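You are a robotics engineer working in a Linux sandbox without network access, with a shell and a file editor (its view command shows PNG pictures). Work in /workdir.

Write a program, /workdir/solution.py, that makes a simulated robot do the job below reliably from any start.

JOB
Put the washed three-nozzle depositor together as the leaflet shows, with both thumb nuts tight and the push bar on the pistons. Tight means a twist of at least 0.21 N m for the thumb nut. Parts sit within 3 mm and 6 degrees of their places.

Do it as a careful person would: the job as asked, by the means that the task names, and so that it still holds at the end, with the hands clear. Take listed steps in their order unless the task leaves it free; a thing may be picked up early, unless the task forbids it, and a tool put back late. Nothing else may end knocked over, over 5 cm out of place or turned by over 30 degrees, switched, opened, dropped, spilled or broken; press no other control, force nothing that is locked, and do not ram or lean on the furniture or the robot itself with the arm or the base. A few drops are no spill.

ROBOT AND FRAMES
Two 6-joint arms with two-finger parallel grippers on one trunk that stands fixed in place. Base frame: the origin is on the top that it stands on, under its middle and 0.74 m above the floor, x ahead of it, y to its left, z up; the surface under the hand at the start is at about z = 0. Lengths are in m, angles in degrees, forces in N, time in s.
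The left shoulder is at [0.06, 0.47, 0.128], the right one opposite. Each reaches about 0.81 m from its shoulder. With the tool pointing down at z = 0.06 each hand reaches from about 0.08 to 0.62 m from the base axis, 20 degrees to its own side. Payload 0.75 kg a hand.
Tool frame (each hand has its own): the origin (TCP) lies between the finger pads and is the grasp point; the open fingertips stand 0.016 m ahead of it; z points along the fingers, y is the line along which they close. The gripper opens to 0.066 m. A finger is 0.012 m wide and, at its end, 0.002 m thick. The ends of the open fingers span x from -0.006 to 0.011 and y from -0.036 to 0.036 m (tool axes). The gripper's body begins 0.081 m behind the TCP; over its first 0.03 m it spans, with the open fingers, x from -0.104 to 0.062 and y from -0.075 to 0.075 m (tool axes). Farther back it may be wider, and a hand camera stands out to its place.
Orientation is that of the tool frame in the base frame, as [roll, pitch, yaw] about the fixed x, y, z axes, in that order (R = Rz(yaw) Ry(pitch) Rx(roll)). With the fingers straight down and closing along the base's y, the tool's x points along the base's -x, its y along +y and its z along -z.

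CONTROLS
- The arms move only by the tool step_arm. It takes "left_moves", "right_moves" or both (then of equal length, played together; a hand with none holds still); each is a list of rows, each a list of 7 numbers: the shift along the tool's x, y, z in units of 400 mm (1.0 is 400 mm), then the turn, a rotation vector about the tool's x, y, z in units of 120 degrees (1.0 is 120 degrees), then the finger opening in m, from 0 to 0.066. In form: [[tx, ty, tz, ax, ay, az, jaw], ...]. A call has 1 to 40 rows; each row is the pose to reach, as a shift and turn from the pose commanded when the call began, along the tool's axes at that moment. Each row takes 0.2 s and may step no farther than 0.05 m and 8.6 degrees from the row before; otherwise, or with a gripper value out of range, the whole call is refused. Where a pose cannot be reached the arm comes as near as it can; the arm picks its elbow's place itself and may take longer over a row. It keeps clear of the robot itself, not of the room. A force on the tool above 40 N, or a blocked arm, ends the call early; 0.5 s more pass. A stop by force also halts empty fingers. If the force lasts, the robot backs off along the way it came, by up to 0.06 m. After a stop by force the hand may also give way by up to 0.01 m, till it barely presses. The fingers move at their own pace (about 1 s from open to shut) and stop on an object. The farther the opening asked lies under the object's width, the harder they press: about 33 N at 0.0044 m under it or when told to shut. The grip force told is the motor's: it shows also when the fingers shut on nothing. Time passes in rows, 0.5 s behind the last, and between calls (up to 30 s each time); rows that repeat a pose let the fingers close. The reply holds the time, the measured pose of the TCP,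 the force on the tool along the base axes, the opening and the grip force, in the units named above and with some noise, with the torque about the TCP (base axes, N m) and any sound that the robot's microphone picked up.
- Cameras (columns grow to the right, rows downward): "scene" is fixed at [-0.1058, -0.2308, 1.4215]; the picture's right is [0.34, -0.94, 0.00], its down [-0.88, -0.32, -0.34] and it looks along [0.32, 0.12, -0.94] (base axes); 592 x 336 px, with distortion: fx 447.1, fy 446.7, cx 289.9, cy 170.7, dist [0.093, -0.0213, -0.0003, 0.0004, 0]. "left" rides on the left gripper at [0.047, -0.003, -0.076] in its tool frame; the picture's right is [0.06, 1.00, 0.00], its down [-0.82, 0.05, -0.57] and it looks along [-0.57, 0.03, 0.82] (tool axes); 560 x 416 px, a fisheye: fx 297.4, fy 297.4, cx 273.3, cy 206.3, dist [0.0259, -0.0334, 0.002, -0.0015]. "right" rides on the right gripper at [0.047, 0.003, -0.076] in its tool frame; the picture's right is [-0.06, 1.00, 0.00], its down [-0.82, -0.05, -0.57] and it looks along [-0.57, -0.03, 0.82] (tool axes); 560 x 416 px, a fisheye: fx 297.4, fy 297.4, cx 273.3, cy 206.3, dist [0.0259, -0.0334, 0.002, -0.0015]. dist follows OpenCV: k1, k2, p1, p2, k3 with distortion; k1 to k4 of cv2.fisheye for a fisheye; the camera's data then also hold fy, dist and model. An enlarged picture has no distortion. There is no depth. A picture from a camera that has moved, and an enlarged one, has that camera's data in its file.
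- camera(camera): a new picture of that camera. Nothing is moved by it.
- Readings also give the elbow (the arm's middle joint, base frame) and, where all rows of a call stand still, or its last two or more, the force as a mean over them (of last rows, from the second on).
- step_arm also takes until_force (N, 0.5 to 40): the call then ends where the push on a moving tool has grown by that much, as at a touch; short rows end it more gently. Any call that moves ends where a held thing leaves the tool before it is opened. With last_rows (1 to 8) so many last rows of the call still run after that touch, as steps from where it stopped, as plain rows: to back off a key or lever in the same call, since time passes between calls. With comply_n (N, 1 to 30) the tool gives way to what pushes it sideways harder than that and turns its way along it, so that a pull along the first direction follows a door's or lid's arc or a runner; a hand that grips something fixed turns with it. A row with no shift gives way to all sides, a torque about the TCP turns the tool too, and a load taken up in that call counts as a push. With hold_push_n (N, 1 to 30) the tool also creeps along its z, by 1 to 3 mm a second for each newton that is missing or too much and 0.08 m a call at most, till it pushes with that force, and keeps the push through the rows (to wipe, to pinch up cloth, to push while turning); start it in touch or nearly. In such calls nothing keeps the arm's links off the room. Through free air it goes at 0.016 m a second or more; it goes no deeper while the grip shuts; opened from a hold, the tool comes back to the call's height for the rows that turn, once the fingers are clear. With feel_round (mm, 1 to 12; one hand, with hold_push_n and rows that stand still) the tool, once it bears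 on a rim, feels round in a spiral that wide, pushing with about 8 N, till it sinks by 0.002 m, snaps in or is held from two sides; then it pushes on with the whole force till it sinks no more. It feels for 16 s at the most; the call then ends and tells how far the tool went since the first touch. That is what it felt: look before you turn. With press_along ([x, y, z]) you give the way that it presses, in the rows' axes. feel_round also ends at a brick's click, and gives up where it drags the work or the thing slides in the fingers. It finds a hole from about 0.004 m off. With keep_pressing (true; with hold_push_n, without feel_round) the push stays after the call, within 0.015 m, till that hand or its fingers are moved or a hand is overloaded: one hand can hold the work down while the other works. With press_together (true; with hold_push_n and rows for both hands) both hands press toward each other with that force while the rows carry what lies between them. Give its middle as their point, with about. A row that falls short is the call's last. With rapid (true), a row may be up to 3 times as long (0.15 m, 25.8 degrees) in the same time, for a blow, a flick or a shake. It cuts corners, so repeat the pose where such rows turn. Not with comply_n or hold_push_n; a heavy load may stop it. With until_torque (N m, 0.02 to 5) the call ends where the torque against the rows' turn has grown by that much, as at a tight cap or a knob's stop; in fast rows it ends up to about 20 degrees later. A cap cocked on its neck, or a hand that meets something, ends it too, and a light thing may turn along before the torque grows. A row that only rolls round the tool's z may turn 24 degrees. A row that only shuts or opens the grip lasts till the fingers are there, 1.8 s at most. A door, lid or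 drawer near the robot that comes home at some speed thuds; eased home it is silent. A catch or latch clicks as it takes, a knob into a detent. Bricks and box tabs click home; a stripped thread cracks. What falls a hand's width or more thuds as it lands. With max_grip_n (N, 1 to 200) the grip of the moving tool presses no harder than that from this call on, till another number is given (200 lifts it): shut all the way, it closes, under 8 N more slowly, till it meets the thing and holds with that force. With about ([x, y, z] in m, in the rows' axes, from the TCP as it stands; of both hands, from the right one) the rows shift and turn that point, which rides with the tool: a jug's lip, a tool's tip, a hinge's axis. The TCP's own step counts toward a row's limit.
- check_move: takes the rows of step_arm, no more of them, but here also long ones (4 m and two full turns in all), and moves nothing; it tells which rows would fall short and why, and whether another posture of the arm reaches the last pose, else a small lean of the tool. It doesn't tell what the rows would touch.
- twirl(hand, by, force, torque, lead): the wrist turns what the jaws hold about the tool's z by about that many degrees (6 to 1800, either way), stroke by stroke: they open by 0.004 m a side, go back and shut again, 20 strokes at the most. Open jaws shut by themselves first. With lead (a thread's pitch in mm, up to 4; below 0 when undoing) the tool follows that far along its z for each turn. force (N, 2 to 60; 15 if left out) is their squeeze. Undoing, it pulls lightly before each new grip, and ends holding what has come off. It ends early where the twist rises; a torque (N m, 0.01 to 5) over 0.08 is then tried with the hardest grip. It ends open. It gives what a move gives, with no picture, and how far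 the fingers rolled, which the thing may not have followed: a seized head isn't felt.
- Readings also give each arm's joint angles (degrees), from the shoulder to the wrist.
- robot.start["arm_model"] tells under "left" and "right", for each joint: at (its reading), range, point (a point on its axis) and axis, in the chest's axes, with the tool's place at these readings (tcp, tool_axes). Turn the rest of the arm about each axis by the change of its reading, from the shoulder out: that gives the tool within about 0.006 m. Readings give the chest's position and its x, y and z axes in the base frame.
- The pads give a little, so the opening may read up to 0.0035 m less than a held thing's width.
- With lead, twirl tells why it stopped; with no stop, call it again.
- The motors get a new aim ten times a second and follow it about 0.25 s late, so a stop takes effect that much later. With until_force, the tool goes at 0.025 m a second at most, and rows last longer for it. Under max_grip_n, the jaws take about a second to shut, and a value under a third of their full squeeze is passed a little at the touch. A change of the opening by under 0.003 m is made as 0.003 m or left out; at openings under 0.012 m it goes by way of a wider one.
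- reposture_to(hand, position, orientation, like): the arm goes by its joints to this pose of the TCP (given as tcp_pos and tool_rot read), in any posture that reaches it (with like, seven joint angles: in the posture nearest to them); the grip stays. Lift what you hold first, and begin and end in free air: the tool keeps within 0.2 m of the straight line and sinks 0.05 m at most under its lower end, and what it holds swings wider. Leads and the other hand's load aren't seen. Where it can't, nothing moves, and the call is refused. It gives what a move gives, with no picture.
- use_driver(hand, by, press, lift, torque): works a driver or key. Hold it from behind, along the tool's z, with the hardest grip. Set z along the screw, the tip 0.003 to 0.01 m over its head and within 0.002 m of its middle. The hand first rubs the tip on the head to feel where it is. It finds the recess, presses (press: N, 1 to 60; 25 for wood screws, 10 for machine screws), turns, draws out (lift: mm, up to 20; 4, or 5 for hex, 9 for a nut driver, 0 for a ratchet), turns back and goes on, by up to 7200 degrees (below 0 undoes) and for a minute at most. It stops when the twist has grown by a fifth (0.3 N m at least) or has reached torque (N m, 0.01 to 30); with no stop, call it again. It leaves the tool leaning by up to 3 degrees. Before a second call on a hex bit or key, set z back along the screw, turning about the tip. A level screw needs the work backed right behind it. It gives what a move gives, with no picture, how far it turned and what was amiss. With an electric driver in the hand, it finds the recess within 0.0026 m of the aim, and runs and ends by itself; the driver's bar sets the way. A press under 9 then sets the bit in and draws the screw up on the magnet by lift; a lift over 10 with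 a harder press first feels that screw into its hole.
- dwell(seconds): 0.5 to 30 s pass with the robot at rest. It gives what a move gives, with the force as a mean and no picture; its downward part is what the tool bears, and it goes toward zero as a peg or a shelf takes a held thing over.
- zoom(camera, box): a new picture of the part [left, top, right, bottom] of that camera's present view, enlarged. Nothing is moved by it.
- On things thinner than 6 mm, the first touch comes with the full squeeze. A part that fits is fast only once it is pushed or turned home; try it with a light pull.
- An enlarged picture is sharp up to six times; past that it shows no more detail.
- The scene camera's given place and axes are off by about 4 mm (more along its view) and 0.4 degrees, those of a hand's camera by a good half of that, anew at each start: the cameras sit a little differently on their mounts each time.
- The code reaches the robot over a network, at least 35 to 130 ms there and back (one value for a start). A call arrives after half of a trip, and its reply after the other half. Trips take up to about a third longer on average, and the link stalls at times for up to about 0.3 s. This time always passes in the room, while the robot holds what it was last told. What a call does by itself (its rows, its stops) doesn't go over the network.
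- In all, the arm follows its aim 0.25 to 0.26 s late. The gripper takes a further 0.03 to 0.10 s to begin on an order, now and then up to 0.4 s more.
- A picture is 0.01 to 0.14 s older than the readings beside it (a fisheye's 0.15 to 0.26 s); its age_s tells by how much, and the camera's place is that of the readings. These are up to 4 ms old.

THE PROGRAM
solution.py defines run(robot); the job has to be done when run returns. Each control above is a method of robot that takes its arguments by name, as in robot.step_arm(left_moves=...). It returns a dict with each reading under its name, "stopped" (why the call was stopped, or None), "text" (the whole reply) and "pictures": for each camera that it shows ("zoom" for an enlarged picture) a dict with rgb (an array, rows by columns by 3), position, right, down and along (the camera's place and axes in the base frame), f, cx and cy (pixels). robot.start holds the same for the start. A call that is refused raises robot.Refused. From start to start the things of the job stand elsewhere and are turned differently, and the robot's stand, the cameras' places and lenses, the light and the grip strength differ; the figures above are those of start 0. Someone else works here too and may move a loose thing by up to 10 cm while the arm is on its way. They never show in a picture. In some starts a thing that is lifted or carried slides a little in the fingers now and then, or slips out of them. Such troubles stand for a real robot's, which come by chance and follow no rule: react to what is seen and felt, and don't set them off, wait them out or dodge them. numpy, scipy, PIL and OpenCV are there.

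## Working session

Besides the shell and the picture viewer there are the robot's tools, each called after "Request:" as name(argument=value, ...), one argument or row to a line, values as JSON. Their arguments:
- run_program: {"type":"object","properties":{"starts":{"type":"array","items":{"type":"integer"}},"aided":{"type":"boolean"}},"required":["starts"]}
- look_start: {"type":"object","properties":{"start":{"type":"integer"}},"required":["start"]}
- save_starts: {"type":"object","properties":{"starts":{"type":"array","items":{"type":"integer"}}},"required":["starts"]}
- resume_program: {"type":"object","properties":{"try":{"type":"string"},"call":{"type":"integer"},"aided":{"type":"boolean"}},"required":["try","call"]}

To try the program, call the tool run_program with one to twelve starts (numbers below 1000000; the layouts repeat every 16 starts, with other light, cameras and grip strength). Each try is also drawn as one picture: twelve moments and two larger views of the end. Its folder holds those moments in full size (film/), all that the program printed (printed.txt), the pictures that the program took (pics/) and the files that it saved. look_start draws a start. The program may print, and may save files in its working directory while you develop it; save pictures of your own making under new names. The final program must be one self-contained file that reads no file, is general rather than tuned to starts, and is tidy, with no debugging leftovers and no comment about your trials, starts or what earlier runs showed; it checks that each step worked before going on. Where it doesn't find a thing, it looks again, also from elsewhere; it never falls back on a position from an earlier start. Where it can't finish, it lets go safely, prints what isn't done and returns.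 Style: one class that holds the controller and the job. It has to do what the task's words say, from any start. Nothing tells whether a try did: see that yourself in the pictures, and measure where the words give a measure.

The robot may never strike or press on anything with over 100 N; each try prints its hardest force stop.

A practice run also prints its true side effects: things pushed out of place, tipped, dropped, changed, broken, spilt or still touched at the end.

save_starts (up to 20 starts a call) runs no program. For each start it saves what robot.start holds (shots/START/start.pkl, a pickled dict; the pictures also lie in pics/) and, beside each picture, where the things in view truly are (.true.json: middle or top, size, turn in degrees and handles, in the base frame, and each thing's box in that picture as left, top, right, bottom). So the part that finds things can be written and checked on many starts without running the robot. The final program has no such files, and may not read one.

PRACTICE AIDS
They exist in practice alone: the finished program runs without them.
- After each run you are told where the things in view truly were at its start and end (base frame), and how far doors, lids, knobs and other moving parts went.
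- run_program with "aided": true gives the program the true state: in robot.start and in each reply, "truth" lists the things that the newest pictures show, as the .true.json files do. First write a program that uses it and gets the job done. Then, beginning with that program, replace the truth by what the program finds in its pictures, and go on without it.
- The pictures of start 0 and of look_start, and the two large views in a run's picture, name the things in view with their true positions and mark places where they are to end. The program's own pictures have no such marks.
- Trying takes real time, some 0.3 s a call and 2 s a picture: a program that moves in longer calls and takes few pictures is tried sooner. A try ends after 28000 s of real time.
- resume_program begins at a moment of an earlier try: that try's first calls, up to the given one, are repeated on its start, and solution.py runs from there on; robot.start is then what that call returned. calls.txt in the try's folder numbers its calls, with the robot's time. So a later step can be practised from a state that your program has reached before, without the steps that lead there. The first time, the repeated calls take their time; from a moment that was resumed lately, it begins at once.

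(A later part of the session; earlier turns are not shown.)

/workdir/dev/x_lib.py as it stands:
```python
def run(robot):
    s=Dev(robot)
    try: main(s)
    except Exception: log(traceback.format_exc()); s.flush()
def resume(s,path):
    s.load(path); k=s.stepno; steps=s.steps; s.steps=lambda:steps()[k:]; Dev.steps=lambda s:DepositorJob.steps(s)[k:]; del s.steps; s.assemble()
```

Request:
run_program(
  starts=[16,17,18,19,20,21,22,23],
  aided=true,
)

```text
start 16: the program ran to its end; ended at 46 s after 38 calls; force stops 0; side effects: none; picture: runs/028_start16/film.png
truly, at the start (base frame, m): depositor frame middle [0.243, 0.035, 0.086], turned 156.0 degrees; depositor nozzle middle [0.334, 0.368, 0.04], turned -86.0 degrees; depositor barrel middle [0.285, 0.257, 0.048], turned 100.0 degrees; depositor piston middle [0.382, -0.46, 0.011], turned 5.0 degrees; depositor nozzle middle [0.338, 0.306, 0.04], turned -86.0 degrees; depositor barrel middle [0.418, 0.311, 0.048], turned -87.0 degrees; depositor piston middle [0.441, -0.294, 0.074], turned 95.0 degrees; depositor nozzle middle [0.342, 0.245, 0.04], turned -86.0 degrees; depositor barrel middle [0.422, 0.244, 0.048], turned -87.0 degrees; depositor piston middle [0.525, -0.153, 0.011], turned 86.0 degrees; clamp plate middle [0.267, -0.25, 0.024], turned -88.0 degrees; push bar middle [0.343, -0.248, 0.027], turned -88.0 degrees; thumb nut middle [0.21, 0.362, 0.009], turned -14.0 degrees; thumb nut middle [0.247, 0.193, 0.012], turned -28.0 degrees; piston drainer middle [0.339, -0.248, 0.01], turned -88.0 degrees; barrel drainer middle [0.35, 0.307, 0.024], turned -86.0 degrees
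truly, at the end (base frame, m): depositor frame middle [0.243, 0.035, 0.086], turned 156.0 degrees; depositor nozzle middle [0.334, 0.368, 0.04], turned -86.0 degrees; depositor barrel middle [0.285, 0.257, 0.048], turned 100.0 degrees; depositor piston middle [0.382, -0.46, 0.011], turned 5.0 degrees; depositor nozzle middle [0.338, 0.306, 0.04], turned -86.0 degrees; depositor barrel middle [0.418, 0.311, 0.048], turned -87.0 degrees; depositor piston middle [0.441, -0.294, 0.074], turned 95.0 degrees; depositor nozzle middle [0.342, 0.245, 0.04], turned -86.0 degrees; depositor barrel middle [0.422, 0.244, 0.048], turned -87.0 degrees; depositor piston middle [0.525, -0.153, 0.011], turned 86.0 degrees; clamp plate middle [0.267, -0.25, 0.024], turned -88.0 degrees; push bar middle [0.343, -0.248, 0.027], turned -88.0 degrees; thumb nut middle [0.21, 0.362, 0.009], turned -14.0 degrees; thumb nut middle [0.247, 0.193, 0.012], turned -28.0 degrees; piston drainer middle [0.339, -0.248, 0.01], turned -88.0 degrees; barrel drainer middle [0.35, 0.307, 0.024], turned -86.0 degrees

start 17: the program ran to its end; ended at 44 s after 38 calls; force stops 0; side effects: none; picture: runs/028_start17/film.png
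truly, at the start (base frame, m): depositor frame middle [0.242, 0.025, 0.086], turned -92.0 degrees; depositor nozzle middle [0.322, 0.354, 0.04], turned -87.0 degrees; depositor barrel middle [0.409, 0.463, 0.019], turned 1.0 degrees; depositor piston middle [0.375, -0.05, 0.011], turned 179.0 degrees; depositor nozzle middle [0.325, 0.292, 0.04], turned -87.0 degrees; depositor barrel middle [0.502, 0.258, 0.019], turned -89.0 degrees; depositor piston middle [0.423, -0.216, 0.074], turned 93.0 degrees; depositor nozzle middle [0.329, 0.231, 0.04], turned -87.0 degrees; depositor barrel middle [0.245, 0.212, 0.048], turned 126.0 degrees; depositor piston middle [0.451, -0.375, 0.074], turned 35.0 degrees; clamp plate middle [0.264, -0.276, 0.024], turned -84.0 degrees; push bar middle [0.34, -0.268, 0.027], turned -84.0 degrees; thumb nut middle [0.302, 0.413, 0.009], turned -69.0 degrees; thumb nut middle [0.385, 0.34, 0.017], turned 89.0 degrees; piston drainer middle [0.336, -0.268, 0.01], turned -84.0 degrees; barrel drainer middle [0.337, 0.293, 0.024], turned -87.0 degrees
truly, at the end (base frame, m): depositor frame middle [0.242, 0.025, 0.086], turned -92.0 degrees; depositor nozzle middle [0.322, 0.354, 0.04], turned -87.0 degrees; depositor barrel middle [0.409, 0.463, 0.019], turned 1.0 degrees; depositor piston middle [0.375, -0.05, 0.011], turned 179.0 degrees; depositor nozzle middle [0.325, 0.292, 0.04], turned -87.0 degrees; depositor barrel middle [0.502, 0.258, 0.019], turned -89.0 degrees; depositor piston middle [0.423, -0.216, 0.074], turned 93.0 degrees; depositor nozzle middle [0.329, 0.231, 0.04], turned -87.0 degrees; depositor barrel middle [0.245, 0.212, 0.048], turned 126.0 degrees; depositor piston middle [0.451, -0.375, 0.074], turned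 35.0 degrees; clamp plate middle [0.264, -0.276, 0.024], turned -84.0 degrees; push bar middle [0.34, -0.268, 0.027], turned -84.0 degrees; thumb nut middle [0.302, 0.413, 0.009], turned -69.0 degrees; thumb nut middle [0.385, 0.34, 0.017], turned 89.0 degrees; piston drainer middle [0.336, -0.268, 0.01], turned -84.0 degrees; barrel drainer middle [0.337, 0.293, 0.024], turned -87.0 degrees

start 18: the program ran to its end; ended at 46 s after 38 calls; force stops 0; side effects: none; picture: runs/028_start18/film.png
truly, at the start (base frame, m): depositor frame middle [0.253, 0.025, 0.086], turned -76.0 degrees; depositor nozzle middle [0.328, 0.362, 0.04], turned -90.0 degrees; depositor barrel middle [0.502, 0.367, 0.019], turned -91.0 degrees; depositor piston middle [0.439, -0.135, 0.074], turned -77.0 degrees; depositor nozzle middle [0.328, 0.3, 0.04], turned -90.0 degrees; depositor barrel middle [0.442, 0.292, 0.048], turned 24.0 degrees; depositor piston middle [0.383, -0.466, 0.011], turned -8.0 degrees; depositor nozzle middle [0.328, 0.238, 0.04], turned -90.0 degrees; depositor barrel middle [0.268, 0.202, 0.048], turned 59.0 degrees; depositor piston middle [0.439, -0.363, 0.074], turned -164.0 degrees; clamp plate middle [0.268, -0.25, 0.024], turned -90.0 degrees; push bar middle [0.344, -0.25, 0.027], turned -90.0 degrees; thumb nut middle [0.219, 0.334, 0.01], turned 109.0 degrees; thumb nut middle [0.449, 0.217, 0.017], turned -92.0 degrees; piston drainer middle [0.34, -0.25, 0.01], turned -90.0 degrees; depositor leaflet middle [0.611, 0.051, 0.133], turned -89.0 degrees
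truly, at the end (base frame, m): depositor frame middle [0.253, 0.025, 0.086], turned -76.0 degrees; depositor nozzle middle [0.328, 0.362, 0.04], turned -90.0 degrees; depositor barrel middle [0.502, 0.367, 0.019], turned -91.0 degrees; depositor piston middle [0.439, -0.135, 0.074], turned -77.0 degrees; depositor nozzle middle [0.328, 0.3, 0.04], turned -90.0 degrees; depositor barrel middle [0.442, 0.292, 0.048], turned 24.0 degrees; depositor piston middle [0.383, -0.466, 0.011], turned -8.0 degrees; depositor nozzle middle [0.328, 0.238, 0.04], turned -90.0 degrees; depositor barrel middle [0.268, 0.202, 0.048], turned 59.0 degrees; depositor piston middle [0.439, -0.363, 0.074], turned -164.0 degrees; clamp plate middle [0.268, -0.25, 0.024], turned -90.0 degrees; push bar middle [0.344, -0.25, 0.027], turned -90.0 degrees; thumb nut middle [0.219, 0.334, 0.01], turned 109.0 degrees; thumb nut middle [0.449, 0.217, 0.017], turned -92.0 degrees; piston drainer middle [0.34, -0.25, 0.01], turned -90.0 degrees; barrel drainer middle [0.34, 0.3, 0.024], turned -90.0 degrees

start 19: the program ran to its end; ended at 45 s after 38 calls; force stops 0; side effects: none; picture: runs/028_start19/film.png
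truly, at the start (base frame, m): depositor frame middle [0.319, 0.038, 0.086], turned -64.0 degrees; depositor nozzle middle [0.328, 0.362, 0.04], turned -90.0 degrees; depositor barrel middle [0.408, 0.367, 0.048], turned -90.0 degrees; depositor piston middle [0.351, -0.455, 0.011], turned 179.0 degrees; depositor nozzle middle [0.328, 0.3, 0.04], turned -90.0 degrees; depositor barrel middle [0.439, 0.274, 0.048], turned -61.0 degrees; depositor piston middle [0.443, -0.236, 0.074], turned 156.0 degrees; depositor nozzle middle [0.328, 0.238, 0.04], turned -90.0 degrees; depositor barrel middle [0.236, 0.279, 0.048], turned 15.0 degrees; depositor piston middle [0.421, -0.36, 0.074], turned 165.0 degrees; clamp plate middle [0.268, -0.25, 0.024], turned -89.0 degrees; push bar middle [0.344, -0.249, 0.027], turned -89.0 degrees; thumb nut middle [0.262, 0.34, 0.017], turned -90.0 degrees; thumb nut middle [0.246, 0.41, 0.01], turned -30.0 degrees; piston drainer middle [0.34, -0.249, 0.01], turned -89.0 degrees; depositor leaflet middle [0.602, 0.032, 0.133], turned -97.0 degrees
truly, at the end (base frame, m): depositor frame middle [0.319, 0.038, 0.086], turned -64.0 degrees; depositor nozzle middle [0.328, 0.362, 0.04], turned -90.0 degrees; depositor barrel middle [0.408, 0.367, 0.048], turned -90.0 degrees; depositor piston middle [0.351, -0.455, 0.011], turned 179.0 degrees; depositor nozzle middle [0.328, 0.3, 0.04], turned -90.0 degrees; depositor barrel middle [0.439, 0.274, 0.048], turned -61.0 degrees; depositor piston middle [0.443, -0.236, 0.074], turned 156.0 degrees; depositor nozzle middle [0.328, 0.238, 0.04], turned -90.0 degrees; depositor barrel middle [0.236, 0.279, 0.048], turned 15.0 degrees; depositor piston middle [0.421, -0.36, 0.074],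 turned 165.0 degrees; clamp plate middle [0.268, -0.25, 0.024], turned -89.0 degrees; push bar middle [0.344, -0.249, 0.027], turned -89.0 degrees; thumb nut middle [0.262, 0.34, 0.017], turned -90.0 degrees; thumb nut middle [0.246, 0.41, 0.01], turned -30.0 degrees; piston drainer middle [0.34, -0.249, 0.01], turned -89.0 degrees; barrel drainer middle [0.34, 0.3, 0.024], turned -90.0 degrees

start 20: the program ran to its end; ended at 46 s after 38 calls; force stops 0; side effects: none; picture: runs/028_start20/film.png
truly, at the start (base frame, m): depositor frame middle [0.287, -0.004, 0.086], turned 174.0 degrees; depositor nozzle middle [0.328, 0.362, 0.04], turned -90.0 degrees; depositor barrel middle [0.385, 0.395, 0.048], turned -107.0 degrees; depositor piston middle [0.462, -0.131, 0.066], turned 41.0 degrees; depositor nozzle middle [0.328, 0.3, 0.04], turned -90.0 degrees; depositor barrel middle [0.508, 0.304, 0.019], turned -93.0 degrees; depositor piston middle [0.462, -0.213, 0.066], turned 44.0 degrees; depositor nozzle middle [0.328, 0.239, 0.04], turned -90.0 degrees; depositor barrel middle [0.441, 0.227, 0.048], turned -62.0 degrees; depositor piston middle [0.373, -0.369, 0.074], turned -64.0 degrees; clamp plate middle [0.26, -0.243, 0.024], turned -92.0 degrees; push bar middle [0.336, -0.245, 0.027], turned -92.0 degrees; thumb nut middle [0.232, 0.348, 0.017], turned -33.0 degrees; thumb nut middle [0.248, 0.408, 0.012], turned 165.0 degrees; piston drainer middle [0.332, -0.245, 0.01], turned -92.0 degrees; barrel drainer middle [0.34, 0.3, 0.024], turned -90.0 degrees
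truly, at the end (base frame, m): depositor frame middle [0.287, -0.004, 0.086], turned 174.0 degrees; depositor nozzle middle [0.328, 0.362, 0.04], turned -90.0 degrees; depositor barrel middle [0.385, 0.395, 0.048], turned -107.0 degrees; depositor piston middle [0.462, -0.131, 0.066], turned 41.0 degrees; depositor nozzle middle [0.328, 0.3, 0.04], turned -90.0 degrees; depositor barrel middle [0.508, 0.304, 0.019], turned -93.0 degrees; depositor piston middle [0.462, -0.213, 0.066], turned 44.0 degrees; depositor nozzle middle [0.328, 0.239, 0.04], turned -90.0 degrees; depositor barrel middle [0.441, 0.227, 0.048], turned -62.0 degrees; depositor piston middle [0.373, -0.369, 0.074], turned -64.0 degrees; clamp plate middle [0.26, -0.243, 0.024], turned -92.0 degrees; push bar middle [0.336, -0.245, 0.027], turned -92.0 degrees; thumb nut middle [0.232, 0.348, 0.017], turned -33.0 degrees; thumb nut middle [0.248, 0.408, 0.012], turned 165.0 degrees; piston drainer middle [0.332, -0.245, 0.01], turned -92.0 degrees; barrel drainer middle [0.34, 0.3, 0.024], turned -90.0 degrees

start 21: the program ran to its end; ended at 47 s after 38 calls; force stops 0; side effects: none; picture: runs/028_start21/film.png
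truly, at the start (base frame, m): depositor frame middle [0.277, 0.025, 0.086], turned 157.0 degrees; depositor nozzle middle [0.278, 0.362, 0.04], turned -90.0 degrees; depositor barrel middle [0.448, 0.384, 0.019], turned -89.0 degrees; depositor piston middle [0.358, -0.135, 0.074], turned 170.0 degrees; depositor nozzle middle [0.278, 0.3, 0.04], turned -90.0 degrees; depositor barrel middle [0.2, 0.451, 0.02], turned 176.0 degrees; depositor piston middle [0.418, -0.346, 0.066], turned -32.0 degrees; depositor nozzle middle [0.278, 0.239, 0.04], turned -90.0 degrees; depositor barrel middle [0.395, 0.144, 0.02], turned 10.0 degrees; depositor piston middle [0.357, -0.367, 0.074], turned 156.0 degrees; clamp plate middle [0.218, -0.25, 0.024], turned -90.0 degrees; push bar middle [0.294, -0.25, 0.027], turned -90.0 degrees; thumb nut middle [0.23, 0.318, 0.017], turned 88.0 degrees; thumb nut middle [0.256, 0.19, 0.01], turned -56.0 degrees; piston drainer middle [0.29, -0.25, 0.01], turned -90.0 degrees; depositor leaflet middle [0.564, 0.053, 0.133], turned -93.0 degrees
truly, at the end (base frame, m): depositor frame middle [0.277, 0.025, 0.086], turned 157.0 degrees; depositor nozzle middle [0.278, 0.362, 0.04], turned -90.0 degrees; depositor barrel middle [0.448, 0.384, 0.019], turned -89.0 degrees; depositor piston middle [0.358, -0.135, 0.074], turned 170.0 degrees; depositor nozzle middle [0.278, 0.3, 0.04], turned -90.0 degrees; depositor barrel middle [0.2, 0.451, 0.02], turned 176.0 degrees; depositor piston middle [0.418, -0.346, 0.066], turned -32.0 degrees; depositor nozzle middle [0.278, 0.239, 0.04], turned -90.0 degrees; depositor barrel middle [0.395, 0.144, 0.02], turned 10.0 degrees; depositor piston middle [0.357, -0.367, 0.074], turned 156.0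 degrees; clamp plate middle [0.218, -0.25, 0.024], turned -90.0 degrees; push bar middle [0.294, -0.25, 0.027], turned -90.0 degrees; thumb nut middle [0.23, 0.318, 0.017], turned 88.0 degrees; thumb nut middle [0.256, 0.19, 0.01], turned -56.0 degrees; piston drainer middle [0.29, -0.25, 0.01], turned -90.0 degrees; barrel drainer middle [0.29, 0.3, 0.024], turned -90.0 degrees

start 22: the program ran to its end; ended at 45 s after 38 calls; force stops 0; side effects: none; picture: runs/028_start22/film.png
truly, at the start (base frame, m): depositor frame middle [0.282, 0.024, 0.086], turned -29.0 degrees; depositor nozzle middle [0.328, 0.362, 0.04], turned -90.0 degrees; depositor barrel middle [0.408, 0.367, 0.048], turned -90.0 degrees; depositor piston middle [0.547, -0.205, 0.011], turned -84.0 degrees; depositor nozzle middle [0.328, 0.3, 0.04], turned -90.0 degrees; depositor barrel middle [0.249, 0.395, 0.048], turned -99.0 degrees; depositor piston middle [0.368, -0.371, 0.074], turned 92.0 degrees; depositor nozzle middle [0.328, 0.238, 0.04], turned -90.0 degrees; depositor barrel middle [0.496, 0.236, 0.04], turned 20.0 degrees; depositor piston middle [0.431, -0.353, 0.074], turned -178.0 degrees; clamp plate middle [0.264, -0.25, 0.024], turned -92.0 degrees; push bar middle [0.34, -0.253, 0.027], turned -92.0 degrees; thumb nut middle [0.232, 0.337, 0.017], turned 93.0 degrees; thumb nut middle [0.221, 0.269, 0.01], turned 32.0 degrees; piston drainer middle [0.336, -0.253, 0.01], turned -92.0 degrees; depositor leaflet middle [0.604, 0.032, 0.133], turned -92.0 degrees
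truly, at the end (base frame, m): depositor frame middle [0.282, 0.024, 0.086], turned -29.0 degrees; depositor nozzle middle [0.328, 0.362, 0.04], turned -90.0 degrees; depositor barrel middle [0.408, 0.367, 0.048], turned -90.0 degrees; depositor piston middle [0.547, -0.205, 0.011], turned -84.0 degrees; depositor nozzle middle [0.328, 0.3, 0.04], turned -90.0 degrees; depositor barrel middle [0.249, 0.395, 0.048], turned -99.0 degrees; depositor piston middle [0.368, -0.371, 0.074], turned 92.0 degrees; depositor nozzle middle [0.328, 0.238, 0.04], turned -90.0 degrees; depositor barrel middle [0.496, 0.236, 0.04], turned 20.0 degrees; depositor piston middle [0.431, -0.353, 0.074], turned -178.0 degrees; clamp plate middle [0.264, -0.25, 0.024], turned -92.0 degrees; push bar middle [0.34, -0.253, 0.027], turned -92.0 degrees; thumb nut middle [0.232, 0.337, 0.017], turned 93.0 degrees; thumb nut middle [0.221, 0.269, 0.01], turned 32.0 degrees; piston drainer middle [0.336, -0.253, 0.01], turned -92.0 degrees; barrel drainer middle [0.34, 0.3, 0.024], turned -90.0 degrees

start 23: the program ran to its end; ended at 44 s after 38 calls; force stops 0; side effects: none; picture: runs/028_start23/film.png
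truly, at the start (base frame, m): depositor frame middle [0.233, 0.014, 0.086], turned 6.0 degrees; depositor nozzle middle [0.328, 0.362, 0.04], turned -90.0 degrees; depositor barrel middle [0.265, 0.452, 0.019], turned 1.0 degrees; depositor piston middle [0.352, -0.375, 0.074], turned -16.0 degrees; depositor nozzle middle [0.328, 0.3, 0.04], turned -90.0 degrees; depositor barrel middle [0.408, 0.3, 0.048], turned -90.0 degrees; depositor piston middle [0.406, -0.15, 0.074], turned -91.0 degrees; depositor nozzle middle [0.328, 0.239, 0.04], turned -90.0 degrees; depositor barrel middle [0.497, 0.23, 0.02], turned 90.0 degrees; depositor piston middle [0.434, -0.316, 0.074], turned 179.0 degrees; clamp plate middle [0.267, -0.255, 0.024], turned -93.0 degrees; push bar middle [0.343, -0.259, 0.027], turned -93.0 degrees; thumb nut middle [0.445, 0.382, 0.017], turned -60.0 degrees; thumb nut middle [0.333, 0.191, 0.01], turned -42.0 degrees; piston drainer middle [0.339, -0.259, 0.01], turned -93.0 degrees; depositor leaflet middle [0.602, -0.009, 0.133], turned -90.0 degrees
truly, at the end (base frame, m): depositor frame middle [0.233, 0.014, 0.086], turned 6.0 degrees; depositor nozzle middle [0.328, 0.362, 0.04], turned -90.0 degrees; depositor barrel middle [0.265, 0.452, 0.019], turned 1.0 degrees; depositor piston middle [0.352, -0.375, 0.074], turned -16.0 degrees; depositor nozzle middle [0.328, 0.3, 0.04], turned -90.0 degrees; depositor barrel middle [0.408, 0.3, 0.048], turned -90.0 degrees; depositor piston middle [0.406, -0.15, 0.074], turned -91.0 degrees; depositor nozzle middle [0.328, 0.239, 0.04], turned -90.0 degrees; depositor barrel middle [0.497, 0.23, 0.02], turned 90.0 degrees; depositor piston middle [0.434, -0.316, 0.074], turned 179.0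 degrees; clamp plate middle [0.267, -0.255, 0.024], turned -93.0 degrees; push bar middle [0.343, -0.259, 0.027], turned -93.0 degrees; thumb nut middle [0.445, 0.382, 0.017], turned -60.0 degrees; thumb nut middle [0.333, 0.191, 0.01], turned -42.0 degrees; piston drainer middle [0.339, -0.259, 0.01], turned -93.0 degrees; barrel drainer middle [0.34, 0.3, 0.024], turned -90.0 degrees
```

```bash
cd /workdir && ls dev runs && wc -l dev/*.py && cat build.sh
```

```text
dev:
a_geom.py
b_parts.py
base.py
c_vision.py
cal1.py
cal10.py
cal11.py
cal12.py
cal13.py
cal2.py
cal3.py
cal4.py
cal5.py
cal6.py
cal7.pkl
cal7.py
cal8.py
cal9.py
cal_fit.py
cal_shapes.py
d_arm.py
e1.py
e2.py
e3.py
e4.py
e5.py
e6.py
e_find.py
f_grips.py
fing.py
fing2.py
g_core.py
h_moves.py
i_find.py
j_job.py
k_run.py
kin.py
lib.py
off.py
old
plan_check.py
rec.py
sheet.py
sub.py
t1.py
v.py
x_1.py
x_2.py
x_3.py
x_4.py
x_5.py
x_6.py
x_7.py
x_8.py
x_9.py
x_all.py
x_lib.py
x_survey.py
z_dev.py

runs:
002_start2
003_start13
004_start2
005_start2
006_start12
006_start2
006_start7
007_start2
008_start2
009_start12
009_start2
009_start7
010_start2
011_start2
012_start2
013_start2
014_start2
015_start2
016_start2
017_start2
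018_start2
019_start2
020_start2
021_start2
022_start2
023_start2
024_start2
025_start2
026_start15
026_start2
027_start0
027_start13
027_start15
027_start9
028_start16
028_start17
028_start18
028_start19
028_start20
028_start21
028_start22
028_start23
   200 dev/a_geom.py
   136 dev/b_parts.py
    46 dev/base.py
   208 dev/c_vision.py
    26 dev/cal1.py
    10 dev/cal10.py
    15 dev/cal11.py
    22 dev/cal12.py
    18 dev/cal13.py
    25 dev/cal2.py
    18 dev/cal3.py
    13 dev/cal4.py
    20 dev/cal5.py
    15 dev/cal6.py
    33 dev/cal7.py
    32 dev/cal8.py
    11 dev/cal9.py
    32 dev/cal_fit.py
   129 dev/cal_shapes.py
   116 dev/d_arm.py
    17 dev/e1.py
    33 dev/e2.py
    37 dev/e3.py
    15 dev/e4.py
    19 dev/e5.py
    26 dev/e6.py
     0 dev/e_find.py
    70 dev/f_grips.py
    20 dev/fing.py
    38 dev/fing2.py
   338 dev/g_core.py
   244 dev/h_moves.py
    27 dev/i_find.py
   271 dev/j_job.py
     4 dev/k_run.py
    34 dev/kin.py
    49 dev/lib.py
    27 dev/off.py
    24 dev/plan_check.py
    12 dev/rec.py
    17 dev/sheet.py
     6 dev/sub.py
     7 dev/t1.py
    11 dev/v.py
    27 dev/x_1.py
    51 dev/x_2.py
    40 dev/x_3.py
    15 dev/x_4.py
    14 dev/x_5.py
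    34 dev/x_6.py
    24 dev/x_7.py
    18 dev/x_8.py
    27 dev/x_9.py
     1 dev/x_all.py
     6 dev/x_lib.py
     4 dev/x_survey.py
   125 dev/z_dev.py
  2857 total
#!/bin/bash
# build.sh [experiment]: with an argument adds the dev wrapper and dev/x_<name>.py
cd /workdir/dev
cat a_geom.py b_parts.py c_vision.py d_arm.py e_find.py f_grips.py g_core.py h_moves.py i_find.py j_job.py > ../solution.py 2>/dev/null
if [ -n "$1" ]; then cat z_dev.py x_lib.py x_$1.py >> ../solution.py; else cat k_run.py >> ../solution.py; fi
python3 -m py_compile ../solution.py
```

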